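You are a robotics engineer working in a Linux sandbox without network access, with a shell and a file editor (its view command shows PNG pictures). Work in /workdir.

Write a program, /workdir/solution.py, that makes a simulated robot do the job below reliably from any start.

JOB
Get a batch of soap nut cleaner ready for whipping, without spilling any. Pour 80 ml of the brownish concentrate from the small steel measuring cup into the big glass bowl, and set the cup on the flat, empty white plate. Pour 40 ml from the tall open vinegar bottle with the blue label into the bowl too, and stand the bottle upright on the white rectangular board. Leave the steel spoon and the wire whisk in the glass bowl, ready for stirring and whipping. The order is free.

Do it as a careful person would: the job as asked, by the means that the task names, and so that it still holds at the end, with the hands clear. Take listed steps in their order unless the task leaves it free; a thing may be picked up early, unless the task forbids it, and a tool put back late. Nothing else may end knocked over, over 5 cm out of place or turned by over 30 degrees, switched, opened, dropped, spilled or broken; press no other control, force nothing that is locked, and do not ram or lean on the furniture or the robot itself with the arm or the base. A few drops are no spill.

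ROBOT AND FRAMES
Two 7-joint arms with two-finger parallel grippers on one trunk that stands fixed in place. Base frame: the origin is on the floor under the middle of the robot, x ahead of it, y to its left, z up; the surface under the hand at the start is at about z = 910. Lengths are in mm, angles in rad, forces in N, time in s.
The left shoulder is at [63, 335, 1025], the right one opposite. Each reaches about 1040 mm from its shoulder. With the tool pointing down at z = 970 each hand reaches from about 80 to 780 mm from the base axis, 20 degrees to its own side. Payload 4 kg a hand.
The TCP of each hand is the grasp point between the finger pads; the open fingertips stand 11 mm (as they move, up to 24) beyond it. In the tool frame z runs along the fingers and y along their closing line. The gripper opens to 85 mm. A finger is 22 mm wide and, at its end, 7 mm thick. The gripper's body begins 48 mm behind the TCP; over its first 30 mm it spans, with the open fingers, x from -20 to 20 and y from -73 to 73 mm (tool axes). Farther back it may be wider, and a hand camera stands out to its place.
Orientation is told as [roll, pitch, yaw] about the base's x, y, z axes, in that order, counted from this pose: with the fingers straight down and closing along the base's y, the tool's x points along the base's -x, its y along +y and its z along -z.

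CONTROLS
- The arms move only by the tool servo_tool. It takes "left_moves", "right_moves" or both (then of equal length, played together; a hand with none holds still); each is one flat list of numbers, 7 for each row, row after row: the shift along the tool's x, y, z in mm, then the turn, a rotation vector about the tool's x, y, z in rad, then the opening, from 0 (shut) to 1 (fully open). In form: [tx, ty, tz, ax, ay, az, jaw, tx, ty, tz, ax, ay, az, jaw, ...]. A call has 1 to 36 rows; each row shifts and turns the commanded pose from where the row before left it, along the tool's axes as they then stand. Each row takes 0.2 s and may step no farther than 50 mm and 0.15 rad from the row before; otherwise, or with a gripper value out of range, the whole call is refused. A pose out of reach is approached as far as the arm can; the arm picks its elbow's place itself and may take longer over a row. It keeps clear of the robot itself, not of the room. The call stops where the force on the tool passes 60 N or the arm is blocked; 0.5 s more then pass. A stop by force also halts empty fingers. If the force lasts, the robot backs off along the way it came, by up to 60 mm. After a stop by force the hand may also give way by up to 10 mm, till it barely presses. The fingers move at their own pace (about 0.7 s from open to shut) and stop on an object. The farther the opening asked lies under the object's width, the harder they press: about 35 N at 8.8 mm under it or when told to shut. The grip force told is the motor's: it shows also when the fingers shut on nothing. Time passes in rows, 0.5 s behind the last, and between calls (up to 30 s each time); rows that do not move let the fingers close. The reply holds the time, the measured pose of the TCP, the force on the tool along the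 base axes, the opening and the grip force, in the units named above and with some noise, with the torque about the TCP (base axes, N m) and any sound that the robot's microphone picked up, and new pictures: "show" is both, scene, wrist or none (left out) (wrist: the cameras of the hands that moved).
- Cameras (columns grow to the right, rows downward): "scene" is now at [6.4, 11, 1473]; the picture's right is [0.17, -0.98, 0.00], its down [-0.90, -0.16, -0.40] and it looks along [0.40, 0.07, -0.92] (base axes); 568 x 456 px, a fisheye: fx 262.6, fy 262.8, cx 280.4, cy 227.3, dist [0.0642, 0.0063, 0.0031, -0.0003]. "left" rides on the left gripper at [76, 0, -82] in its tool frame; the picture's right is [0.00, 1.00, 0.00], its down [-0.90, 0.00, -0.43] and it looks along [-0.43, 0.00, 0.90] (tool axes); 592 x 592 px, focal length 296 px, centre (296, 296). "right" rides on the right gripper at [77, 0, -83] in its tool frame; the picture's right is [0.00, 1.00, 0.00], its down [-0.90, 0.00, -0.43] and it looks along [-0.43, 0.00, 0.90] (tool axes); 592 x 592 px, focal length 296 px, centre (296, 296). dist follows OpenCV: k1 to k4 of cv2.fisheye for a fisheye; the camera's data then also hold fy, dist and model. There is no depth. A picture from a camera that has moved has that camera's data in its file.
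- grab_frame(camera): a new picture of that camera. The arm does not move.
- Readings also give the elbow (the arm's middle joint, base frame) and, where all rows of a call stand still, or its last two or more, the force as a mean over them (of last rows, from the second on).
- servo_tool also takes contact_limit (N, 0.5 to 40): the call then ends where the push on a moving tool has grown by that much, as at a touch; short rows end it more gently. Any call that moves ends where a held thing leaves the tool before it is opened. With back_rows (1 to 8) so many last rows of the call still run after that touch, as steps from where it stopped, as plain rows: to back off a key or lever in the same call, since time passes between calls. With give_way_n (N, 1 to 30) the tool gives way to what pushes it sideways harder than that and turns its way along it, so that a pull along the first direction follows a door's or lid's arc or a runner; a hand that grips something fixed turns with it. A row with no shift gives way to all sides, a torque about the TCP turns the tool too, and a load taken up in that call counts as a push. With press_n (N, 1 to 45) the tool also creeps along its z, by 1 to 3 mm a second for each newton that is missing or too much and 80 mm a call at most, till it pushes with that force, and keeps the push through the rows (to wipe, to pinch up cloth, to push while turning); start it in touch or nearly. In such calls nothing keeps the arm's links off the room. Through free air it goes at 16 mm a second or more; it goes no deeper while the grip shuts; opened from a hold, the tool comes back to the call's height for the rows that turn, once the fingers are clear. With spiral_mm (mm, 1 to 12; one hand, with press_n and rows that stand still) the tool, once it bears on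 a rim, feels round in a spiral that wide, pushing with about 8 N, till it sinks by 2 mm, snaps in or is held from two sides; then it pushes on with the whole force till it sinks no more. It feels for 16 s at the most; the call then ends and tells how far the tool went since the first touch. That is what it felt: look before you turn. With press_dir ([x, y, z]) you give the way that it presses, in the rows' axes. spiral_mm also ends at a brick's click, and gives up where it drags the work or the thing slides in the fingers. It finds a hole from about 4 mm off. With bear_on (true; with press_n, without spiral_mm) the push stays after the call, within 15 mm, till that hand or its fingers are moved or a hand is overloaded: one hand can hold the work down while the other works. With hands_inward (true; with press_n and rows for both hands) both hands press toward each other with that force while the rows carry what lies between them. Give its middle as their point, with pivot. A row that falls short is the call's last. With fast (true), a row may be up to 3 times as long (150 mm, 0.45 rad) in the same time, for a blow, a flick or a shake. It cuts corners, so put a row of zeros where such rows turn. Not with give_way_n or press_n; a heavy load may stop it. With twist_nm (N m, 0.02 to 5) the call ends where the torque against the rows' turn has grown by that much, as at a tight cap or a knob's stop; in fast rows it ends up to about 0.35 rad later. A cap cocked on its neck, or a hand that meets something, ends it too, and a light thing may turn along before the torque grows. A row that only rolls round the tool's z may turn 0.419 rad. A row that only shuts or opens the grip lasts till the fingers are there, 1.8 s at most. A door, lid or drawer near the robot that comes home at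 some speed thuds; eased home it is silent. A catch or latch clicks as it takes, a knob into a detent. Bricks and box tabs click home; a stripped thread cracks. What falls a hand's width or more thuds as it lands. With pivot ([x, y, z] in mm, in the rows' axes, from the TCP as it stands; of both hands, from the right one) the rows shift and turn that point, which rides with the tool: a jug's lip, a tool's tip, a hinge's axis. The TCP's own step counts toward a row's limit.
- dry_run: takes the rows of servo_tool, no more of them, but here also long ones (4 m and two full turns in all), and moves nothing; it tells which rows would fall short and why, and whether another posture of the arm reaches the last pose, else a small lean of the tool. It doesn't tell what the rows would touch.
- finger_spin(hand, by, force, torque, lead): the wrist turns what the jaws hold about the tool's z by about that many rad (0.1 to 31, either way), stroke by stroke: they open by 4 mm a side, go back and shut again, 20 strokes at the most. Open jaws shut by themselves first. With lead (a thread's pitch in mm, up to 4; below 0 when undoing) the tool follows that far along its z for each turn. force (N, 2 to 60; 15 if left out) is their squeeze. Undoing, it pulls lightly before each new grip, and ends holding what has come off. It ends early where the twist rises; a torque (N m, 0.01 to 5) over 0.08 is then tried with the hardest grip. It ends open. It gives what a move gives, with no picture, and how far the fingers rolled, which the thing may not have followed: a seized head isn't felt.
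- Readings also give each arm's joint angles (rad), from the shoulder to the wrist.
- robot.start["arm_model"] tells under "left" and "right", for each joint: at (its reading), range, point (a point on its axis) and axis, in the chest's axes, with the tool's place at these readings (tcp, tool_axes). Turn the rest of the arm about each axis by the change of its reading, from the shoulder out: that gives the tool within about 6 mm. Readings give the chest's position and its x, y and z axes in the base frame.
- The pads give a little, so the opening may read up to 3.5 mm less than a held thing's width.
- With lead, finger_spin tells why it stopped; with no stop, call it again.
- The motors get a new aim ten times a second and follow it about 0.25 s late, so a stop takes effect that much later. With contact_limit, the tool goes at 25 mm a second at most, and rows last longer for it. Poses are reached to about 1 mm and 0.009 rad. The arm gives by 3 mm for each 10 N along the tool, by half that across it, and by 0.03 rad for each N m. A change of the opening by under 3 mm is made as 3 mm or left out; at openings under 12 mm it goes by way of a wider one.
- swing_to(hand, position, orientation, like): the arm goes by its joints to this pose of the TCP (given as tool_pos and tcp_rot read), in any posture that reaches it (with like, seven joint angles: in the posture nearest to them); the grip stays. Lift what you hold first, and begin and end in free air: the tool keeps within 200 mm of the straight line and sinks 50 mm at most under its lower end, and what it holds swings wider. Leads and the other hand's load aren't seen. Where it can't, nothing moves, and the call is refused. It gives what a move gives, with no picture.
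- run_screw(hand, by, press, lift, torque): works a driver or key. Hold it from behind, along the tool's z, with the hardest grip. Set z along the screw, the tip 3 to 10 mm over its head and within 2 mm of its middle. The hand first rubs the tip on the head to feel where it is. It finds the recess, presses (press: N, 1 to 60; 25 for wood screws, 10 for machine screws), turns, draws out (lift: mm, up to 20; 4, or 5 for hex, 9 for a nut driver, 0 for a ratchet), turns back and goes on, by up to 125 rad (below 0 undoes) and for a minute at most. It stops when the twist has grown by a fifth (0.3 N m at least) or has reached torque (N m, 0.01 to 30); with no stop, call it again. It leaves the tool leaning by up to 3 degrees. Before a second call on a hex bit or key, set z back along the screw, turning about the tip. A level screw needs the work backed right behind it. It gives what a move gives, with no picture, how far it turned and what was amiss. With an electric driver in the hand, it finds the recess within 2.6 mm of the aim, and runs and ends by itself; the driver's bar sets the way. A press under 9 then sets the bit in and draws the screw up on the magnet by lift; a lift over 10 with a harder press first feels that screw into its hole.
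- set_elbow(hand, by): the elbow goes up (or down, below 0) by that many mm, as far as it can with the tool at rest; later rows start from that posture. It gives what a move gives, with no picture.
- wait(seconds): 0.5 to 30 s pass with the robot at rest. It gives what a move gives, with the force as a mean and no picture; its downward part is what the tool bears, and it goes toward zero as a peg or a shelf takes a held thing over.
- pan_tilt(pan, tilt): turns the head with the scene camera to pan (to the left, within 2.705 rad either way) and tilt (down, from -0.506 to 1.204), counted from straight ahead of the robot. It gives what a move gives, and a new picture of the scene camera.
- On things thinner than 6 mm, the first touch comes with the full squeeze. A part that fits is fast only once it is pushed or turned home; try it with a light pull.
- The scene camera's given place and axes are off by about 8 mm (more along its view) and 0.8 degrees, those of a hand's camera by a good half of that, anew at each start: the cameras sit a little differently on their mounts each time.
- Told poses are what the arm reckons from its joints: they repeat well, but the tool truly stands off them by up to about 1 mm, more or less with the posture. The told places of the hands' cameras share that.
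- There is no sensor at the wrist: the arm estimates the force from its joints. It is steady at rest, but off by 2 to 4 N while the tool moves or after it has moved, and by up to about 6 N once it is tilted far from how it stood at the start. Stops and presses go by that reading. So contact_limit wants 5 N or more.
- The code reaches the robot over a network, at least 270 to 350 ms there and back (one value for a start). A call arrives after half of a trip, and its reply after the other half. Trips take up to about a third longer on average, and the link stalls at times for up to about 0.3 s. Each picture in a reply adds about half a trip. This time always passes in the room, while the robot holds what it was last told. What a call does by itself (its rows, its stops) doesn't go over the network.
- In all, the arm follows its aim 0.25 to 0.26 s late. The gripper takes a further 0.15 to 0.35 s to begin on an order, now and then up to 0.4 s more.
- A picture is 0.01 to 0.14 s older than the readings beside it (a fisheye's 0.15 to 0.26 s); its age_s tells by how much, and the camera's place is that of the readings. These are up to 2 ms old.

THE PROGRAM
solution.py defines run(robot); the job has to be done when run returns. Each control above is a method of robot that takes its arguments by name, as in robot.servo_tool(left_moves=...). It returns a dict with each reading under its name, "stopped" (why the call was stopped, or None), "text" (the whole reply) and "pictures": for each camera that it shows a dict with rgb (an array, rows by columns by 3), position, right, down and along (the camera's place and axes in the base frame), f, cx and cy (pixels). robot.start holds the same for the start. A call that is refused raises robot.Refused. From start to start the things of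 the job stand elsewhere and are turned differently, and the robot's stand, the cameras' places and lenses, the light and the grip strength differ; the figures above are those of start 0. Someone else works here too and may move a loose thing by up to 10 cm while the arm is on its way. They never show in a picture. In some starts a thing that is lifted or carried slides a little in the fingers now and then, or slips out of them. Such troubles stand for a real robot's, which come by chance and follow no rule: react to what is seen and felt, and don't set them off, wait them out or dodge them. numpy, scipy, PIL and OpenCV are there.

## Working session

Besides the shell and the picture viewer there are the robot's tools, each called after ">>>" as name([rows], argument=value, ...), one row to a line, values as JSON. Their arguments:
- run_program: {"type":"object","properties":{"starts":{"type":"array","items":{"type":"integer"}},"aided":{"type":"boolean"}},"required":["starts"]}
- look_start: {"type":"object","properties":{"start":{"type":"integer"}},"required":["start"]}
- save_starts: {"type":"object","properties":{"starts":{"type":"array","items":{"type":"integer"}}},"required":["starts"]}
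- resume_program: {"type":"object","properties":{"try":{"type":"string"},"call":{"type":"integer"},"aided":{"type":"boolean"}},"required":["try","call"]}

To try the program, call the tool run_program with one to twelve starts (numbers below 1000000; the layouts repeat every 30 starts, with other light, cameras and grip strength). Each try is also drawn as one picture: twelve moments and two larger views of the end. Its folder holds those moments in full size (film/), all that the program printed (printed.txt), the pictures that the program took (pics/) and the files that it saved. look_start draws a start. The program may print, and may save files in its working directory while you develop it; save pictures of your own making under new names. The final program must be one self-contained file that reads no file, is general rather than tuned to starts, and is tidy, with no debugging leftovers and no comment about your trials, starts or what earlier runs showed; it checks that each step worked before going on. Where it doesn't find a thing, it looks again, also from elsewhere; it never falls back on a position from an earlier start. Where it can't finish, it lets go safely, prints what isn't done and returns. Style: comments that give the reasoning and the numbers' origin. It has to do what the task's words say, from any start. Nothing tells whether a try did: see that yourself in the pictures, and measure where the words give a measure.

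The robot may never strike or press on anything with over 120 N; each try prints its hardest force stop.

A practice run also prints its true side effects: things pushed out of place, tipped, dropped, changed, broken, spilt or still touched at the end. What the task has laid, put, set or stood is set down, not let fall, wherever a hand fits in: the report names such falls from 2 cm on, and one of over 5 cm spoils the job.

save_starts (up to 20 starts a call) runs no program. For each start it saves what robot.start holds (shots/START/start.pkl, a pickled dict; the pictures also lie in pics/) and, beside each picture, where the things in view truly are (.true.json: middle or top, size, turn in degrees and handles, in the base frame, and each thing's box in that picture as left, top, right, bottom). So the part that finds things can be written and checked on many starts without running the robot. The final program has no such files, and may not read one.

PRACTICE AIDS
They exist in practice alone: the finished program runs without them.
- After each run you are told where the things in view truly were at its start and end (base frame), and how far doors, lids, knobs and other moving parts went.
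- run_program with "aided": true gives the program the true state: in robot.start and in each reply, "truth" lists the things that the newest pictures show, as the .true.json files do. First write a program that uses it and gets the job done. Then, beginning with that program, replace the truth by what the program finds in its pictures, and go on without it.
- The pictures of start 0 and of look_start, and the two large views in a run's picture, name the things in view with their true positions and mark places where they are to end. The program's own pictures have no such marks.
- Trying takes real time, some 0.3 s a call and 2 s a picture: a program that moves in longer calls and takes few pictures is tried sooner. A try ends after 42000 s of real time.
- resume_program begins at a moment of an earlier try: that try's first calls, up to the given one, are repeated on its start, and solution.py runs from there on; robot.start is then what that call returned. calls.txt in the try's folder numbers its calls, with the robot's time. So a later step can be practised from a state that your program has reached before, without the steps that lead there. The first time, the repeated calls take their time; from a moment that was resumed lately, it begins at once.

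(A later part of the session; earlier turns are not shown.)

```bash
cd /workdir && cat src/e_things.py
```

```text
# ---------------------------------------------------------------- the things

class Thing:
    """What the job knows about one thing.  Its frame's origin is on its support."""

    name = shape = None
    side = "right"  # the hand that looks for it and handles it
    area = (400, -300)  # the middle of the part of the counter that is searched
    least_fit = 0.5  # about halfway between its own fit and that of look-alikes

    def find(self, views, around, reach):
        """Its pose within reach of the given one and as high as that, or None."""
        fit, pose = max((climb(lambda poses: self.shape.fit(views, poses), guess)
                         for guess in self.shape.guesses(views, around, reach)),
                        key=lambda found: found[0])
        return pose if fit >= self.least_fit else None

    def find_anywhere(self, views):
        return self.find(views, upright(at_height(self.area, COUNTER), 0), 330)

    def confirm(self, view, pose, moved=slid):
        """Its pose if the view, which may show only a part, has it about there; else None."""
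        fit, pose = climb(lambda poses: self.shape.fit([view], poses, whole=False), pose, moved)
        return pose if fit >= 0.8 * self.least_fit else None


class Plate(Thing):
    name, shape = "plate", PLATE_SHAPE
    floor = 6.0  # how high its flat middle is


class Board(Thing):
    name, shape, side, area, least_fit = "board", BOARD_SHAPE, "left", (600, 100), 0.4


class Vessel(Thing):
    """A thing to pour from.

    Its course lists by tilt the lip's height over the bowl's rim, how far the
    lip is past the bowl's middle, and the most to tilt between two readings.
    """

    amount = lip_radius = height = first_tilt = course = None

    def course_at(self, tilt):
        return [np.interp(tilt, self.course[:, 0], column) for column in self.course.T[1:]]

    def pouring(self, bowl, toward, aside, tilt):
        """Its pose when it leans toward an azimuth that lies aside of its own x."""
        height, overhang, _ = self.course_at(tilt)
        turn = tipped(toward, tilt) @ upright(bowl, toward - aside).R
        lip = at_height(bowl, BOWL_TOP + height) + overhang * heading(toward)
        return Pose(lip - turn @ (self.lip_radius * heading(aside) + self.height * UP), turn)


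class Cup(Vessel):
    name, shape, area, amount = "cup", CUP_SHAPE, (400, -150), 80
    balls = np.array([[*point, 12] for height in (10, 42)
                      for point in circle(28, height, range(0, 360, 45))]
                     + [[x, 0, 51, 10] for x in (-60, -90, -116)])
    # It is taken by the edges of its handle, which leaves the rim free.
    width, opening = 18, 45
    lip_radius, height = CUP_RADIUS, CUP_HEIGHT
    # Upright, its foot clears the bowl's rim; the lip then sinks, so that the stream is short.
    course = np.array([(0, 72, -30, 3), (12, 48, -20, 3), (30, 22, -15, 2.2), (45, 12, -12, 2.5),
                       (80, 12, -10, 4)])
    first_tilt = 12  # up to 190 of its 230 ml stay in at this
    ways = [(120, 60), (135, 60), (105, 60), (150, 60), (90, 60), (120, 40), (140, 40)]

    @staticmethod
    def approaches(place):
        """Its frame, and in that a pose to look from, one close by, and the grip."""
        yield place, [tool_pose([-72, 0, z], 0, 45) for z in (125, 82, 50)]


class Bottle(Vessel):
    name, shape, area, least_fit, amount = "bottle", BottleShape, (400, 100), 0.38, 40
    balls = np.array([[*point, 12] for point in circle(22, 10, range(0, 360, 60))]
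                     + [[0, 0, z, BOTTLE_RADIUS] for z in (35, 60, 85, 110, 130)]
                     + [[0, 0, 165, 23], [0, 0, 195, 15], [0, 0, 220, 16]])
    # It is taken just over its centre of mass, so that it does not twist in the fingers.
    width, opening = 64, 85
    lip_radius, height = 0, BOTTLE_HEIGHT
    # Its belly has to clear the rim.  A thin stream clings to the neck for some
    # 50 mm, so the mouth goes to the middle.  Lying flat, it gives 14 ml a degree.
    course = np.array([(0, 253, -150, 4), (30, 230, -75, 4), (45, 175, -45, 4), (60, 128, -20, 4),
                       (76, 86, 0, 3), (84, 65, 5, 1.5), (88, 56, 5, 0.9), (102, 34, 5, 0.9)])
    first_tilt = 60  # three quarters full, it would begin to run here
    ways = [(105, 48), (120, 55), (120, 45), (90, 45), (135, 55)]

    @staticmethod
    def approaches(place):
        for azimuth in (80, 100, 60, 120, 40):  # it is round, so its frame may face any way
            yield upright(place.p, azimuth), [tool_pose([x, 0, z], 0, 22)
                                              for x, z in ((-135, 195), (-55, 145), (0, 100))]


class Utensil(Thing):
    """A thing to lean in the bowl, head down and with its handle on the rim."""

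    side, area = "left", (400, 300)
    grips = leanings = ()
    slope = rest = None

    def approaches(self, place):
        # Shut, the tips reach 24 mm past the TCP and stay 2 mm over the counter.
        for along, camera_on_top in itertools.product(self.grips, (False, True)):
            yield place, [tool_pose(point, 0, 90, camera_on_top)
                          for point in ([0, 0, 135], [along, 0, 62], [along, 0, 26])]

    def leaning(self, bowl, outward, roll, slope):
        """Its pose with the resting point on the rim at the outward azimuth."""
        turn = (tipped(outward + 180, slope) @ upright(bowl, outward + 180).R
                @ rotation([np.radians(roll), 0, 0]))
        return Pose(at_height(bowl, BOWL_TOP) + 113 * heading(outward) - turn @ self.rest, turn)


class Spoon(Utensil):
    name, shape, least_fit = "spoon", SPOON_SHAPE, 0.47
    balls = np.array([[-88, 0, 3, 7], [-55, 0, 6, 7], [15, 0, 10, 7], [55, 0, 12, 19], [78, 0, 14, 17]])
    width, opening, grips = 9, 30, (-20, -40, 0)
    # At this slope its tip is just over the bowl's floor.
    slope, rest = 37, np.array([-70, 0, 6])
    leanings = ((0, 0), (-30, 0), (30, 15))


class Whisk(Utensil):
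    name, shape, least_fit = "whisk", WHISK_SHAPE, 0.34
    balls = np.array([[-133, 0, 10, 11], [-95, 0, 13, 11], [-60, 0, 15, 11], [-25, 0, 18, 11],
                      [20, 0, 21, 12], [60, 0, 24, 21], [90, 0, 26, 28], [117, 0, 28, 28]])
    width, opening, grips = 20, 42, (-95, -112, -80)
    slope, rest = 33, np.array([-60, 0, 5])
    # Rolling it about its handle lets the hand come from the robot's side.
    leanings = ((70, 35), (100, 45), (45, 25))


PLATE, BOARD, CUP, BOTTLE, SPOON, WHISK = Plate(), Board(), Cup(), Bottle(), Spoon(), Whisk()
```

```bash
cd /workdir && cat src/f_job.py dev/spy.py
```

```text
# ---------------------------------------------------------------- the job

# High poses to look from.  The first two of each hand cover its half of the
# counter and differ enough in turn and height to calibrate its camera.
LOOKOUTS = {
    "left": [camera_pose([340, 440, 1335], 15, 76), camera_pose([450, 300, 1350], -60, 62),
             camera_pose([370, 450, 1350], -65, 62), camera_pose([400, 150, 1350], -80, 62),
             camera_pose([520, 100, 1350], -10, 62)],
    "right": [camera_pose([340, -440, 1335], -15, 76), camera_pose([430, -150, 1350], 60, 62),
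              camera_pose([300, -120, 1350], 80, 35), camera_pose([420, -300, 1350], 0, 62),
              camera_pose([330, 30, 1350], 70, 40)],
}
NUDGE = 130  # someone may move a thing by 100 mm; this far it is looked for around its last place
CARRY_HEIGHT = BOWL_TOP + 20


class Job:
    def __init__(self, robot):
        self.robot, self.readings = robot, dict(robot.start)
        self.arms = {side: Arm(robot, side, self.readings) for side in LOOKOUTS}
        self.left, self.right = self.arms["left"], self.arms["right"]
        self.bowl = None  # the middle of the liquid's surface
        self.places = {}  # where each thing was last seen
        self.grip = None  # the tool's pose in the frame of the thing that it holds
        self.poured = {CUP: 0.0, BOTTLE: 0.0}

    # ---- looking

    def go_to_lookout(self, arm, index):
        pose = LOOKOUTS[arm.side][index]
        if arm.aim.gap_to(pose)[0] > 10:
            arm.swing(pose, arm.model.posture(pose, 30))

    def survey(self):
        """Calibrates both cameras and notes what they show."""
        views = []
        for arm in self.arms.values():
            views.append(View(self.robot.start["pictures"][arm.side], arm.camera.mount))
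            arm.camera.learn_from(views[-1])
        for arm, index in ((self.right, 0), (self.left, 1), (self.left, 0), (self.right, 1)):
            self.go_to_lookout(arm, index)
            views.append(arm.camera.look())
            arm.camera.learn_from(views[-1])
        for thing in (BOTTLE, CUP, PLATE, SPOON, WHISK):
            self.places[thing] = thing.find_anywhere(views)
        surfaces = [surface for surface in map(find_surface, views) if surface]
        if not surfaces:
            surfaces = [self.search("left", "bowl", lambda seen: find_surface(seen[-1]))]
        self.bowl = min(surfaces, key=lambda surface: surface.roughness).middle
        self.place_of(BOTTLE)  # no hand may go low before this tall thing is known

    def search(self, side, name, find):
        """Looks from one lookout after the other until find makes something of the views."""
        for arm in self.arms.values():
            self.go_to_lookout(arm, 0)
        views = []
        for index in range(len(LOOKOUTS[side])):
            self.go_to_lookout(self.arms[side], index)
            views.append(self.arms[side].camera.look())
            found = find(views[-2:])
            if found:
                return found
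        raise Trouble(f"the {name} is nowhere to be seen")

    def place_of(self, thing):
        if not self.places.get(thing):
            self.places[thing] = self.search(thing.side, thing.name, thing.find_anywhere)
        return self.places[thing]

    def watch_bowl(self, height):
        """Brings the left camera this high over the rim, on the side away from the right hand."""
        for _ in range(3):
            pose = camera_pose(at_height(self.bowl, BOWL_TOP + height) - 130 * heading(-70), -70, 47)
            self.reach(self.left, [(None, [Leg([pose], self.obstacles())])])
            before, self.bowl = self.bowl, self.surface().middle
            if apart(before, self.bowl) < 10:
                break

    def surface(self):
        for _ in range(3):
            surface = find_surface(self.left.camera.look())
            if surface:
                return surface
            self.left.wait(0.5)
        raise Trouble("the liquid in the bowl can't be seen")

    def calm_volume(self):
        """The volume in the bowl, once two readings agree and so the waves have died."""
        volumes = [self.surface().volume]
        for _ in range(6):
            self.left.wait(1.0)
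            volumes.append(self.surface().volume)
            if abs(volumes[-1] - volumes[-2]) < 0.7:
                break
        return np.mean(volumes[-2:])

    # ---- planning

    def obstacles(self, *but):
        """Upright cylinders for the bowl's liquid and rim and for the standing vessels."""
        cylinders = [[*self.bowl[:2], 100, self.bowl[2] + 10]]
        cylinders += [[*(self.bowl + point)[:2], 9, BOWL_TOP] for point in circle(BOWL_RADIUS - 8, 0)]
        for vessel in (CUP, BOTTLE):
            if vessel not in but and self.places.get(vessel):
                cylinders += [[x, y, radius, z + radius]
                              for x, y, z, radius in placed(vessel.balls, self.places[vessel])]
        return cylinders

    def choose(self, arm, options, may_swing=False):
        """The first safe one of the (label, legs) options, else the safest that will do.

        Gives it with the swing (pose, joints) that has to come first, or None.
        """
        other = self.left if arm is self.right else self.right
        other_arm = other.model.balls(other.joints, other.gap)
        best_rate, best = 0.1, None
        for label, legs in options:
            first = legs[0].way[0]
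            high, (shift, spin) = arm.high_over(first), arm.aim.gap_to(first)
            swings = [None] if not may_swing or (shift < 200 and spin < 0.8) else []
            if may_swing:
                swings += [(high, arm.model.posture(high, *elbow))
                           for elbow in ((40, False), (60, False), (20, False), (40, True))]
            for swing in swings:
                rate = arm.model.rate(swing[1] if swing else arm.joints, legs, other_arm, best_rate)
                if rate > best_rate:
                    best_rate, best = rate, (label, legs, swing)
                if rate >= 0.65:
                    return best
        if not best:
            raise Trouble(f"the {arm.side} arm has no safe way")
        return best

    def reach(self, arm, options):
        """Takes the empty hand to the first pose of the chosen option and gives its label."""
        label, legs, swing = self.choose(arm, options, may_swing=True)
        if swing:
            arm.swing(*swing)
        arm.move(legs[0].way[0])
        return label

    def carrying(self, thing, grip, poses):
        """The leg that takes a held thing through these poses."""
        return Leg([pose.times(grip) for pose in poses], self.obstacles(thing), thing.width,
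                   placed(thing.balls, grip.inverse()))

    def ways_to_pour(self, vessel, start, grip):
        for height, way in itertools.product((CARRY_HEIGHT, COUNTER + BOTTLE_HEIGHT + 25), vessel.ways):
            poses = [vessel.pouring(self.bowl, *way, tilt) for tilt in vessel.course[:, 0]]
            there = [start.at_height(height), poses[0].at_height(height), poses[0]]
            yield way, [self.carrying(vessel, grip, there), self.carrying(vessel, grip, poses[1:])]

    def ways_to_lean(self, utensil, start, grip):
        # It is turned in front of the bowl and to its left, where its head hits nothing.
        height = BOWL_TOP + 40
        spot = at_height(self.bowl, height) + [-190, 190, 0]
        lying = azimuth_of(start.R[:, 0])
        for (outward, roll), long_way in itertools.product(utensil.leanings, (0, 360)):
            turn = wrapped(outward + 180 - lying)
            turn -= long_way * np.sign(turn)
            over = utensil.leaning(self.bowl, outward, roll, utensil.slope / 2).shifted(70 * UP)
            there = [start.at_height(height)]
            there += [upright(spot, lying + share * turn) for share in np.linspace(0, 1, 4)] + [over]
            goal = utensil.leaning(self.bowl, outward, roll, utensil.slope)
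            # The last leg ends on the rim, so only the standing vessels count there.
            yield goal, [self.carrying(utensil, grip, there),
                         Leg([goal.shifted(25 * UP).times(grip)], self.obstacles(), utensil.opening)]

    def ways_to_take(self, thing, place, onward):
        """Approaches to the thing, each with the ways onward that it has to allow."""
        for frame, approach in sorted(thing.approaches(place),
                                      key=lambda option: -self.finger_room(thing, *option)):
            way = [frame.times(pose) for pose in approach]
            there = [Leg(way[:1], self.obstacles()), Leg(way[1:], self.obstacles(thing), thing.opening)]
            for _, legs in onward(thing, frame, approach[-1]):
                yield (frame, approach), there + legs

    def finger_room(self, thing, frame, approach):
        """How far flat neighbours are from the fingertips' middles, up to an ample 16 mm."""
        tips = frame.times(approach[-1]).points(
            [[0, side * (thing.opening / 2 + 4), 20] for side in (-1, 1)])
        return min([16] + [cdist(tips, self.places[other].points(other.shape.points)).min().round()
                           for other in (BOARD, SPOON, WHISK)
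                           if other is not thing and self.places.get(other)])

    # ---- handling

    def holds(self, thing):
        return abs(self.arms[thing.side].gap - thing.width) < 5

    def take(self, thing, onward):
        """Grips the thing and lifts it, starting over if it is moved, missed or lost."""
        arm = self.arms[thing.side]
        for _ in range(7):
            place, approach = self.reach(arm, self.ways_to_take(thing, self.place_of(thing), onward))
            seen = self.places[thing] = thing.find([arm.camera.look()], place, NUDGE)
            if not seen or np.any(np.array(seen.gap_to(place)) > [12, 0.1]):
                continue
            if self.close_in(thing, approach):
                arm.set_gap(0)
                if self.holds(thing):
                    self.grip = self.places[thing].inverse().times(arm.aim)
                    lifted = self.places[thing].at_height(CARRY_HEIGHT).times(self.grip)
                    if not arm.try_move(lifted, step=12) and self.holds(thing):
                        return
                    if self.holds(thing):
                        raise Trouble(f"the {thing.name} is caught on something")
                arm.set_gap(thing.opening)
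            arm.move(seen.times(approach[1]), seen.times(approach[0]), step=20)
            arm.set_gap(85)
        raise Trouble(f"the {thing.name} could not be picked up")

    def close_in(self, thing, approach):
        """Brings the fingers round the thing, as long as it is seen to stay where it was."""
        arm = self.arms[thing.side]
        arm.set_gap(thing.opening)
        for pose in approach[1:]:
            if arm.try_move(self.places[thing].times(pose), step=10, contact_limit=10):
                return False
            if thing is BOTTLE and pose is approach[-1]:
                break  # its ring is out of the picture by now
            seen = thing.confirm(arm.camera.look(), self.places[thing])
            grip = approach[-1]
            if not seen or abs(seen.times(grip).inverse().times(self.places[thing].times(grip)).p[1]) > 5:
                return False
            if isinstance(thing, Vessel):
                self.places[thing] = seen
        return True

    def held_pose(self, thing):
        """Where the held thing is now.  The cup is in view, so a slide of it is noticed."""
        arm = self.arms[thing.side]
        if not self.holds(thing):
            raise Trouble(f"the {thing.name} slipped out of the fingers")
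        pose = arm.aim.times(self.grip.inverse())
        arm.camera.look()
        return pose

    def pour(self, vessel):
        """Pours until the bowl has gained the vessel's amount; a short pour is topped up."""
        arm = self.right
        self.watch_bowl(172)
        start = self.held_pose(vessel)
        way, legs, _ = self.choose(arm, self.ways_to_pour(vessel, start, self.grip))
        arm.move(*legs[0].way, step=20, turn=0.08)
        tilt = 0.0

        def tip(goal, pace=0.06):
            nonlocal tilt
            tilts = np.linspace(tilt, goal, int(abs(goal - tilt) / 6) + 2)[1:]
            tilt = goal
            arm.move(*[vessel.pouring(self.bowl, *way, angle).times(self.grip) for angle in tilts],
                     step=25, turn=pace)

        try:
            tip(vessel.first_tilt)
            before, running = self.calm_volume() - self.poured[vessel], tilt
            for _ in range(4):
                running = self.dose(vessel, tip, running, before + vessel.amount)
                tip(running - 12)
                arm.wait(3)  # for the last drops, too
                self.poured[vessel] = self.calm_volume() - before
                if self.enough(vessel):
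                    break
        finally:
            if self.holds(vessel):
                tip(0, 0.11)
        self.watch_bowl(300)
        print(f"Poured {self.poured[vessel]:.0f} ml from the {vessel.name}.")

    def dose(self, vessel, tip, tilt, goal):
        """Steers the tilt for a stream that thins toward the goal; gives the last tilt."""
        times, volumes = [], []
        for _ in range(70):
            tip(tilt)
            times.append(self.readings["t"])
            volumes.append(self.surface().volume)
            # Waves put single readings off by 3 ml, so a line goes through the last four.
            flow, volume = 0.0, volumes[-1]
            if len(times) > 2:
                flow, volume = np.polyfit(np.array(times[-4:]) - times[-1], volumes[-4:], 1)
            missing = goal - volume
            if missing < 0.5 + 1.2 * flow:  # the stream takes 1.2 s to stop
                break
            if tilt >= vessel.course[-1, 0] and len(times) > 3 and flow < 0.1:
                break
            wanted = np.clip(missing / 10, 0.8, 4)
            step = vessel.course_at(tilt)[2] * min(1, 0.25 + missing / 30)
            tilt = min(tilt + step * np.clip(1.5 * (1 - flow / wanted), -0.3, 1), vessel.course[-1, 0])
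        return tilt

    def enough(self, vessel):
        return self.poured[vessel] > vessel.amount - 2

    def stand(self, vessel, goals):
        """Carries the vessel to just over one of the goals, and gives that one."""
        start = self.held_pose(vessel)
        options = ((goal, [self.carrying(vessel, self.grip, [
            start.at_height(height), goal.at_height(height), goal.shifted(30 * UP), goal])])
            for height in (max(start.p[2], goals[0].p[2] + 30), CARRY_HEIGHT, COUNTER + BOTTLE_HEIGHT + 25)
            for goal in goals)
        goal, legs, _ = self.choose(self.right, options)
        self.right.move(*legs[0].way[:-1], step=22, turn=0.08)
        return goal

    def set_down(self, vessel, goal):
        """Lowers the vessel, lets go, backs off and looks where it stands."""
        arm = self.right
        self.held_pose(vessel)
        # A vessel that is pressed down springs out of the fingers as they open.
        if arm.try_move(goal.times(self.grip), step=2, contact_limit=6):
            arm.move(arm.aim.shifted(2 * UP))
        self.places[vessel] = goal
        arm.set_gap(arm.gap + 5)
        arm.set_gap(vessel.opening)
        _, (look, near, _) = next(vessel.approaches(goal))
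        arm.move(goal.times(near), goal.times(look), step=15)
        arm.set_gap(85)
        self.places[vessel] = vessel.find([arm.camera.look()], goal, NUDGE)
        if not self.places[vessel] or apart(self.places[vessel].p, goal.p) > 12:
            raise Trouble(f"the {vessel.name} does not stand where it was put")

    def empty_out(self, vessel):
        self.watch_bowl(300)
        self.take(vessel, self.ways_to_pour)
        if not self.enough(vessel):
            self.pour(vessel)

    # ---- the four steps

    def do_cup(self):
        plate = self.place_of(PLATE)
        self.empty_out(CUP)
        for _ in range(3):
            goal = self.stand(CUP, [upright(plate.p + PLATE.floor * UP, azimuth)
                                    for azimuth in (70, 90, 50, 110)])
            # From here the plate's rim shows all round the cup.
            plate = self.places[PLATE] = PLATE.find([self.right.camera.look()], plate, NUDGE)
            if not plate:
                break
            if apart(plate.p, goal.p) < 10:
                return self.set_down(CUP, goal)
        raise Trouble("the plate is not where it was")

    def do_bottle(self):
        self.empty_out(BOTTLE)
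        board = self.places[BOARD] = BOARD.find([self.left.camera.look()],
                                                upright(at_height(self.bowl, COUNTER), 0), 160)
        if not board:
            raise Trouble("the board is not to be seen")
        # The bowl leaves only the corners free.  The one nearest the right arm comes first.
        corners = board.points([[*(signs * (BOARD_HALF - BOTTLE_RADIUS - 9)), 0]
                                for signs in itertools.product((1, -1), repeat=2)])
        corners = sorted(corners, key=lambda corner: apart(corner, self.right.model.pivots[1]))
        goals = [upright(at_height(corner, BOARD_TOP), azimuth)
                 for corner in corners for azimuth in (65, 50, 80, 100, 20)]
        self.set_down(BOTTLE, self.stand(BOTTLE, goals))

    def do_utensil(self, utensil):
        arm = self.left
        self.go_to_lookout(self.right, 0)
        self.take(utensil, self.ways_to_lean)
        goal, legs, _ = self.choose(arm, self.ways_to_lean(utensil, self.held_pose(utensil), self.grip))
        arm.move(*legs[0].way)
        self.held_pose(utensil)
        arm.try_move(*legs[1].way, goal.shifted(2 * UP).times(self.grip), step=5, contact_limit=7)
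        self.held_pose(utensil)
        arm.set_gap(40)
        arm.move(arm.aim.shifted(70 * UP), step=20)
        arm.set_gap(85)
        self.places[utensil] = None
        utensil.confirm(arm.camera.look(), goal)

    def let_go(self, thing):
        """After trouble, puts a thing that is still held back where it was taken from."""
        arm = self.arms[thing.side]
        if arm.opening == 0 and arm.gap > 3:
            home = self.places[thing].times(self.grip)
            height = max(arm.aim.p[2], home.p[2] + 130)
            arm.try_move(arm.aim.at_height(height), home.at_height(height), home.shifted(30 * UP),
                         step=20, turn=0.08)
            arm.try_move(arm.aim.at_height(home.p[2]), step=3, contact_limit=6)
        if arm.opening < 1:
            arm.set_gap(thing.opening)
            arm.try_move(arm.aim.shifted(50 * UP - 60 * arm.aim.R[:, 2]), step=20)
            arm.set_gap(85)


def run(robot):
    job = Job(robot)
    undone = {CUP: job.do_cup, BOTTLE: job.do_bottle,
              SPOON: lambda: job.do_utensil(SPOON), WHISK: lambda: job.do_utensil(WHISK)}

    def attempt(action, *arguments):
        try:
            action(*arguments)
        except (Trouble, robot.Refused) as trouble:
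            print(f"Trouble: {trouble}.")
            return False
        return True

    if attempt(job.survey):
        # A step that fails is tried again after the others, which may have been in its way.
        for thing in 3 * list(undone):
            if thing in undone:
                if attempt(undone[thing]):
                    del undone[thing]
                else:
                    attempt(job.let_go, thing)
    for arm in job.arms.values():
        attempt(job.go_to_lookout, arm, 0)
    for thing in undone:
        print(f"Not done: the {thing.name} is not in its place.")
    for vessel in (CUP, BOTTLE):
        if not job.enough(vessel):
            print(f"Not done: only {job.poured[vessel]:.0f} of {vessel.amount} ml "
                  f"came from the {vessel.name}.")


import time as _time, sys as _sys
_log=open('log.txt','w',buffering=1)
def dbg(*a): print(*a,file=_log)
_N={'cup':'measuring cup','bottle':'vinegar bottle','plate':'side plate','board':'white board','spoon':'spoon','whisk':'whisk'}
class _Spy:
    def __init__(s,robot):
        s._r=robot; s.start=robot.start; s.Refused=robot.Refused; s.T={}; s.n=0; s.t=0; s.t0=_time.time(); s.np=3; s._see(robot.start,'start')
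    def _see(s,rep,name):
        s.t=rep.get('t',s.t)
        for t in rep.get('truth') or []:
            if t['name'] not in('measuring cup','glass bowl','side plate','vinegar bottle','white board','spoon','whisk','lid'): continue
            o=s.T.get(t['name']); s.T[t['name']]=t
            if o is None or np.abs(np.r_[np.array(o['centre'])-t['centre'],o['yaw']-t['yaw'],o['tilt']-t['tilt']]).max()>0:
                dbg('  TRUE',s.n,t['name'],t['centre'],t['yaw'],t['tilt'],t.get('foot_top_z'))
    def __getattr__(s,name):
        f=getattr(s._r,name)
        def call(**kw):
            fr=_sys._getframe(1); st=[]
            while fr:
                if isinstance(fr.f_locals.get('self'),Job): st.append(fr.f_code.co_name)
                fr=fr.f_back
            try: rep=f(**kw)
            except s.Refused as e: dbg('REFUSED',name,st,e); raise
            s.n+=1
            h=kw.get('hand') or ('left' if 'left_moves' in kw else 'right')
            if 'camera' in kw: info=f"{kw['camera']} PIC {s.np}"; s.np+=1
            else: info=f"{h} {rep[h+'_tool_pos']} q{np.round(rep[h+'_joint angles'],1).tolist()} F{rep[h+'_contact_force']} gap {rep[h+'_finger_gap']} {'STOP '+rep['stopped'] if rep['stopped'] else ''} {[l for l in rep['text'].splitlines() if 'sound' in l or 'hear' in l] or ''}".replace(', ',' ')
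            dbg(f"CALL {s.n} t={rep.get('t',s.t)} real={_time.time()-s.t0:.0f} {'<'.join(st[:2])} {name} {info}")
            s._see(rep,name); return rep
        return call
_run=run
def run(robot):
    global climb,find_surface,print
    np.set_printoptions(suppress=True,precision=2,linewidth=200)
    S=_Spy(robot); fits=[]; _climb=climb; _fs=find_surface
    def climb(*a): r=_climb(*a); fits.append(r); return r
    def wrap(name):
        f=getattr(Thing,name)
        def g(t,*a,**k):
            fits.clear(); r=f(t,*a,**k); fit,P=max(fits,key=lambda r:r[0]); T=S.T.get(_N[t.name]); e=''
            other=max([0]+[x[0] for x in fits if x[1].gap_to(P)[0]>25 or (x[1].gap_to(P)[1]>.3 and t not in(PLATE,BOARD))])
            if T:
                az=T['yaw']+{'cup':180,'board':90}.get(t.name,0); d=upright(at_height(T['centre'],910)+(43.5*heading(az) if t is CUP else 0),az).inverse().times(P); e='err %.1f %.1f %.1f'%(*d.p[:2],0 if t in(PLATE,BOTTLE) else azimuth_of(d.R[:,0]))
            dbg('  SEE',name,t.name,'ok' if r else 'NONE','fit %.2f other %.2f'%(fit,other),P.p.round(1),'%.1f'%azimuth_of(P.R[:,0]),e,'pic',S.np-1); return r
        setattr(Thing,name,g)
    wrap('find'); wrap('confirm')
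    def find_surface(v):
        r=_fs(v); dbg('  VOL',S.t,r and '%.1f r%.2f %s'%(r.volume,r.roughness,r.middle.round(1)),'tilt',np.round(_sys._getframe(2).f_locals.get('tilt',-1),1)); return r
    _learn=Camera.learn_from
    def learn(c,v): _learn(c,v); dbg('  MOUNT',c.side,c.mount.tolist(),[len(p[1]) for p in c.pairs])
    Camera.learn_from=learn
    _ti=Trouble.__init__
    def ti(s,*a): dbg('TROUBLE',*a); _ti(s,*a)
    Trouble.__init__=ti
    _run(S)
```

```bash
cd /workdir && ls runs | tail -12 && for s in 5 8 11; do echo "=== $s"; grep -n -E "measuring cup|TROUBLE|STOP|glass bowl" runs/008_start$s/log.txt | head -14; done
```

```text
007_start16
007_start3
007_start4
007_start8
008_start0
008_start1
008_start11
008_start2
008_start20
008_start21
008_start5
008_start8
=== 5
1:  TRUE 0 measuring cup [300.0, -142.0, 936.0] -90.0 0 [910.0, 962.0]
2:  TRUE 0 glass bowl [585.0, 100.0, 970.0] -90.0 0 [918.0, 1023.0]
50:  TRUE 20 measuring cup [299.0, -142.0, 936.0] -91.0 0 [910.0, 962.0]
52:  TRUE 21 measuring cup [299.0, -161.0, 1048.0] -91.0 31 [983.0, 1113.0]
54:  TRUE 22 measuring cup [300.0, -161.0, 1048.0] -91.0 31 [983.0, 1113.0]
59:  TRUE 25 measuring cup [621.0, -11.0, 1046.0] -105.0 31 [981.0, 1112.0]
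60:  TRUE 25 glass bowl [642.0, 192.0, 970.0] -48.0 0 [918.0, 1023.0]
62:  TRUE 26 measuring cup [619.0, -10.0, 1037.0] -113.0 40 [959.0, 1115.0]
63:  TRUE 26 glass bowl [642.0, 193.0, 970.0] -48.0 0 [918.0, 1023.0]
73:  TRUE 32 measuring cup [619.0, -10.0, 1037.0] -115.0 42 [956.0, 1117.0]
77:  TRUE 34 measuring cup [620.0, -11.0, 1037.0] -117.0 44 [954.0, 1119.0]
79:  TRUE 35 measuring cup [620.0, -10.0, 1037.0] -117.0 44 [955.0, 1119.0]
82:  TRUE 36 measuring cup [620.0, -11.0, 1036.0] -119.0 46 [953.0, 1120.0]
84:  TRUE 37 measuring cup [619.0, -11.0, 1037.0] -119.0 46 [953.0, 1120.0]
=== 8
1:  TRUE 0 measuring cup [350.0, -192.0, 936.0] -90.0 0 [910.0, 962.0]
2:  TRUE 0 glass bowl [635.0, 50.0, 970.0] -90.0 0 [918.0, 1023.0]
51:  TRUE 21 measuring cup [351.0, -192.0, 1068.0] -90.0 1 [1041.0, 1095.0]
53:  TRUE 22 measuring cup [350.0, -192.0, 1067.0] -90.0 1 [1040.0, 1094.0]
58:  TRUE 25 measuring cup [642.0, -60.0, 1052.0] -120.0 24 [995.0, 1109.0]
59:  TRUE 25 glass bowl [692.0, 131.0, 970.0] -55.0 0 [918.0, 1023.0]
61:  TRUE 26 measuring cup [642.0, -59.0, 1046.0] -125.0 31 [977.0, 1115.0]
62:  TRUE 26 glass bowl [693.0, 137.0, 970.0] -56.0 0 [918.0, 1023.0]
69:  TRUE 30 glass bowl [693.0, 137.0, 970.0] -55.0 0 [918.0, 1023.0]
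76:  TRUE 34 measuring cup [640.0, -53.0, 1040.0] -125.0 32 [970.0, 1110.0]
77:  TRUE 34 glass bowl [694.0, 144.0, 970.0] -57.0 0 [918.0, 1023.0]
81:  TRUE 36 measuring cup [641.0, -56.0, 1043.0] -126.0 33 [971.0, 1114.0]
85:  TRUE 38 measuring cup [641.0, -56.0, 1043.0] -128.0 36 [969.0, 1117.0]
89:  TRUE 40 measuring cup [641.0, -56.0, 1043.0] -128.0 35 [969.0, 1117.0]
=== 11
1:  TRUE 0 measuring cup [400.0, -142.0, 936.0] -90.0 0 [910.0, 962.0]
2:  TRUE 0 glass bowl [685.0, 100.0, 970.0] -90.0 0 [918.0, 1023.0]
50:  TRUE 20 measuring cup [399.0, -142.0, 936.0] -91.0 0 [910.0, 962.0]
52:  TRUE 21 measuring cup [399.0, -163.0, 1049.0] -91.0 33 [982.0, 1115.0]
54:  TRUE 22 measuring cup [399.0, -163.0, 1049.0] -91.0 32 [982.0, 1115.0]
59:  TRUE 25 measuring cup [687.0, -19.0, 1051.0] -120.0 33 [984.0, 1117.0]
60:  TRUE 25 glass bowl [735.0, 176.0, 970.0] -57.0 0 [918.0, 1023.0]
62:  TRUE 26 measuring cup [686.0, -15.0, 1043.0] -128.0 40 [965.0, 1120.0]
63:  TRUE 26 glass bowl [735.0, 180.0, 970.0] -56.0 0 [918.0, 1023.0]
65:  TRUE 27 measuring cup [686.0, -16.0, 1043.0] -128.0 40 [965.0, 1120.0]
77:  TRUE 34 measuring cup [687.0, -17.0, 1043.0] -130.0 42 [963.0, 1122.0]
79:  TRUE 35 measuring cup [687.0, -16.0, 1042.0] -130.0 42 [963.0, 1122.0]
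82:  TRUE 36 measuring cup [687.0, -17.0, 1042.0] -132.0 44 [960.0, 1124.0]
84:  TRUE 37 measuring cup [686.0, -17.0, 1042.0] -132.0 44 [960.0, 1124.0]
```

```bash
cd /workdir && cat dev/env.py dev/ld.py dev/mont.py dev/tab.py dev/fake.py dev/allfake.sh dev/why.py
```

```text
import sys,pickle,time,glob,re; sys.path.insert(0,'/workdir/dev')
from ld import *
from tab import truth
for _f in sorted(glob.glob('/workdir/src/*.py')): exec(compile(open(_f).read(),_f,'exec'))
def load7(s,cache=True):
    """views of run 7 by tag, fully calibrated"""
    cams={k:Camera(None,k) for k in('left','right')}; D={}
    fs=[(k,'start',0,f'{rundir((7,s))}/pics/000_{k}') for k in cams]+[t for t in tagged((7,s)) if t[0]!='scene']
    cf=f'/workdir/v/mount7_{s}.pkl'; have=cache and os.path.exists(cf)
    for k,tag,t,f in fs:
        v=View(pic(f),cams[k].mount); v.file=f; v.side=k; D.setdefault(tag,[]).append(v)
        if not have and tag in('start','survey','cup','bottle','spoon','whisk'):
            t0=time.time(); cams[k].learn_from(v); print(s,k,tag,cams[k].mount[:3],np.degrees(cams[k].mount[3:]),[len(p[1]) for p in cams[k].pairs],'%.1fs'%(time.time()-t0))
    if have:
        for k,m in pickle.load(open(cf,'rb')).items(): cams[k].mount[:]=m
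    else: pickle.dump({k:c.mount for k,c in cams.items()},open(cf,'wb'))
    return D
import sys; sys.path.insert(0,'/workdir/dev')
import pickle,glob,cv2,numpy as np
from mont import mont
np.set_printoptions(suppress=True,linewidth=200,precision=2)
def L(run,i): return pickle.load(open(glob.glob(f'/workdir/runs/{run:03d}_*/s{i:02d}_*.pkl')[0],'rb'))
def bgr(p): return np.ascontiguousarray(p['rgb'][...,::-1])
def crop(p,u,v,w,h,k):
    im=bgr(p) if isinstance(p,dict) else p
    return cv2.resize(im[v:v+h,u:u+w],None,fx=k,fy=k,interpolation=cv2.INTER_CUBIC)
def plane(V,o,ex,ey,xr,yr,res,grid=10):
    """metric picture of the plane o+x ex+y ey, y upward"""
    X,Y=np.meshgrid(np.arange(xr[0],xr[1],res),np.arange(yr[1],yr[0],-res))
    uv=(V.px if hasattr(V,'px') else V.pixel)(np.asarray(o,float)+X[...,None]*np.asarray(ex,float)+Y[...,None]*np.asarray(ey,float)).astype(np.float32)
    im=cv2.remap(np.ascontiguousarray(np.asarray(V.rgb)[...,::-1]).astype(np.uint8),uv[...,0],uv[...,1],cv2.INTER_CUBIC)
    if grid:
      for x in range(int(np.ceil(xr[0]/grid))*grid,int(xr[1]),grid):
        for y in range(int(np.ceil(yr[0]/grid))*grid,int(yr[1]),grid): cv2.circle(im,(int((x-xr[0])/res),int((yr[1]-y)/res)),1,(0,255,0),-1)
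        if x%(2*grid)==0: cv2.putText(im,str(x),(int((x-xr[0])/res)-8,10),0,.35,(0,255,255))
      for y in range(int(np.ceil(yr[0]/grid/2))*grid*2,int(yr[1]),2*grid): cv2.putText(im,str(y),(0,int((yr[1]-y)/res)+3),0,.35,(0,200,255))
    return im
import json,os
def rundir(run): return glob.glob(f'/workdir/runs/{run:03d}_*')[0] if isinstance(run,int) else f'/workdir/runs/{run[0]:03d}_start{run[1]}'
def pics(run):
    d=rundir(run)
    return [f[:-5] for f in sorted(glob.glob(d+'/pics/*.json'),key=lambda f:int(os.path.basename(f).split('_')[0])) if 'true' not in f]
def pic(f):
    p=json.load(open(f+'.json')); p['rgb']=np.ascontiguousarray(cv2.imread(f+'.png')[...,::-1]); p['file']=f; return p
def tagged(run):
    d=rundir(run)
    tags=[l.split()[1:4] for l in open(d+'/printed.txt') if l.startswith('SNAP')]
    return [(t[0],t[1],float(t[2]),f) for t,f in zip(tags,pics(run)[3:])]
import cv2,numpy as np,sys
def mont(ims,cols,out,size=None):
    ims=[cv2.imread(i) if isinstance(i,str) else i for i in ims]
    if size: ims=[cv2.resize(i,size,interpolation=cv2.INTER_AREA if size[0]<i.shape[1] else cv2.INTER_CUBIC) for i in ims]
    h=max(i.shape[0] for i in ims); w=max(i.shape[1] for i in ims)
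    rows=(len(ims)+cols-1)//cols
    M=np.zeros((rows*h,cols*w,3),np.uint8)
    for k,i in enumerate(ims):
        if i.ndim==2: i=cv2.cvtColor(i,cv2.COLOR_GRAY2BGR)
        M[k//cols*h:k//cols*h+i.shape[0],k%cols*w:k%cols*w+i.shape[1]]=i
    cv2.imwrite(out,M)
if __name__=='__main__':
    mont(sys.argv[3:],int(sys.argv[2]),sys.argv[1])
import json,glob,pickle,os
def truth(s):
    T={}
    for c in ['scene','left','right']:
        for t in json.load(open(f'/workdir/shots/{s}/pics/000_{c}.true.json'))['things']: T[t['name']]=t
    return T
if __name__=='__main__':
  S=sorted(int(x) for x in os.listdir('shots'))
  names=set()
  for s in S: names|=set(truth(s))
  print(names)
  for n in sorted(names):
    print(n)
    for s in S:
        t=truth(s).get(n)
        if t and n not in('whipping disc',): print('  ',s,t['centre'],t.get('size'),t.get('yaw'),t.get('tilt'),t.get('foot_top_z'),t.get('handles',''))
"""kinematic stand-in for the robot with true perception: checks plans on all layouts"""
exec(open('/workdir/dev/t1.py').read().split("if __name__")[0])
NAMES={CUP:'measuring cup',BOTTLE:'vinegar bottle',PLATE:'side plate',BOARD:'white board',SPOON:'spoon',WHISK:'whisk'}
class Fake:
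    class Refused(Exception): pass
    def __init__(s,n,jit=None):
        s.start=pickle.load(open(f'/workdir/shots/{n}/start.pkl','rb')); s.K={k:Kinematics(s.start,k) for k in('left','right')}
        s.q={k:s.K[k].home for k in s.K}; s.P={k:s.K[k].tool for k in s.K}; s.g={k:85 for k in s.K}; s.t=0
        s.W={t:frame(n,m) for t,m in NAMES.items()}; s.W[BOTTLE]=upright(s.W[BOTTLE].p,0); s.bowl=at_height(truth(n)['glass bowl']['centre'],950); s.held=None; s.vol=300
        if jit: jit(s)
    def rep(s,stopped=None):
        r={'t':s.t,'stopped':stopped}
        for k in s.K: r.update({k+'_tool_pos':s.P[k].p,k+'_tcp_rot':Rotation.from_matrix(s.P[k].R@TOOL_DOWN).as_euler('xyz'),k+'_joint angles':s.q[k],k+'_finger_gap':s.g[k],k+'_contact_force':[0,0,0]})
        return r
    def swing_to(s,hand,position,orientation,like):
        s.q[hand]=np.array(like); s.P[hand]=Pose(np.array(position),Rotation.from_euler('xyz',orientation).as_matrix()@TOOL_DOWN); s.t+=3
        if s.K[hand].margin(s.q[hand])<0.05: print('   swing margin',hand,position,s.q[hand])
        return s.rep()
    def wait(s,seconds): s.t+=seconds; return s.rep()
    def servo_tool(s,**kw):
        k='left' if 'left_moves' in kw else 'right'; s.t+=.8
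        for r in np.reshape(kw[k+'_moves'],(-1,7)):
            P=s.P[k].times(Pose(r[:3],rotation(r[3:6]))); q=s.K[k].solve(P,s.q[k]); s.t+=.2
            if q is None or s.K[k].margin(q)<-.01: print('   unreachable',k,P.p,q); return s.rep('blocked')
            s.P[k],s.q[k]=P,q
            if r[6]==0 and not s.held:
                t=min([t for t in(CUP,BOTTLE,SPOON,WHISK) if t.side==k],key=lambda t:min(f.times(a[-1]).gap_to(P)[0] for f,a in t.approaches(s.W[t]))); s.held=(k,t,P.inverse().times(s.W[t])); s.g[k]=t.width
            elif r[6]>0:
                s.g[k]=85*r[6]
                if s.held and s.held[0]==k: s.held=None
            if s.held and s.held[0]==k: s.W[s.held[1]]=P.times(s.held[2])
        return s.rep()
def patch():
    global find_surface,View
    class V:
        def __init__(s,*a): pass
        def __getattr__(s,n): return lambda *a,**k:s
    View=V
    Camera.look=lambda s:V(); Camera.learn_from=lambda s,v:None
    Thing.find=lambda t,v,around,r:Pose(RB.W[t].p,around.R) if t is BOTTLE else RB.W[t]; Thing.confirm=lambda t,v,p,*a,**k:p
    find_surface=lambda v:Surface(RB.bowl,RB.vol,.05)
    def dose(j,v,tip,tilt,goal): tip(v.course[-1,0]-8); RB.vol=goal; return v.course[-1,0]-8
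    Job.dose=dose
    ch=Job.choose
    def choose(j,arm,options,may_swing=False):
        n=[0]
        def cnt():
            for o in options: n[0]+=1; yield o
        t=time.time(); r=ch(j,arm,cnt(),may_swing); o=j.left if arm is j.right else j.right
        rate=arm.model.rate(r[2][1] if r[2] else arm.joints,r[1],o.model.balls(o.joints,o.gap))
        f=sys._getframe(1); f=f.f_back if f.f_code.co_name=='reach' else f
        if rate<.6 or n[0]>1: LOG.append('%s%s:%.2f#%d(%.0fs)'%(f.f_code.co_name,''.join('-'+v.name for v in f.f_locals.values() if isinstance(v,Thing)),rate,n[0],time.time()-t))
        return r
    Job.choose=choose
if __name__=='__main__':
    patch(); _p=print
    print=lambda *a:None if str(a[0]).startswith('Poured') else _p(*a)
    for n in eval(sys.argv[1]):
        RB=Fake(n); LOG=[]; run(RB); print(n,'t=%.0f'%RB.t,*LOG)
cd /workdir; export OMP_NUM_THREADS=1 OPENBLAS_NUM_THREADS=1
timeout 500 python dev/fake.py "range(15)" $1 > v/f1.txt 2>&1 & timeout 500 python dev/fake.py "range(15,30)" $1 > v/f2.txt 2>&1; wait; cat v/f1.txt v/f2.txt | grep -v "swing margin" | uniq -c | cut -c7-200|head -70; grep -h "swing margin" v/f?.txt | sed 's/\(\.[0-9]\)[0-9]*/\1/g' | sort | uniq -c
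exec(open('/workdir/dev/fake.py').read().split("if __name__=='__main__':\n    patch")[0])
def why(K,q,legs,other):
    if q is None: return 'no posture'
    pose=K.forward(q)[0]; o=[]
    for leg in legs:
        m=(9,);c=(999,);b=999
        for wi,g in enumerate(leg.way):
          for pose in steps_along(pose,[g],40,.15):
            q=K.solve(pose,q)
            if q is None: return ' '.join(o)+' FAIL at %d %s'%(wi,g.p.round())
            B=np.vstack([K.balls(q,leg.gap),placed(leg.load,pose)])
            mm=np.minimum(q-K.low,K.high-q); mm[3]=min(mm[3],q[3]-.3); m=min(m,(mm.min(),mm.argmin(),wi))
            cc=clearance(B,leg.obstacles)
            if cc<c[0]: c=(cc,int(np.argmin([clearance(x[None],leg.obstacles) for x in B])),wi)
            b=min(b,(cdist(B[:,:3],other[:,:3])-B[:,3:]-other[:,3]).min())
        o.append('[m%.2f j%d@%d c%.0f b%d@%d o%.0f]'%(*m,*c,b))
    return ' '.join(o)
def setup(n):
    global RB,LOG
    RB=Fake(n); LOG=[]; j=Job(RB); j.survey(); return j
patch()
```

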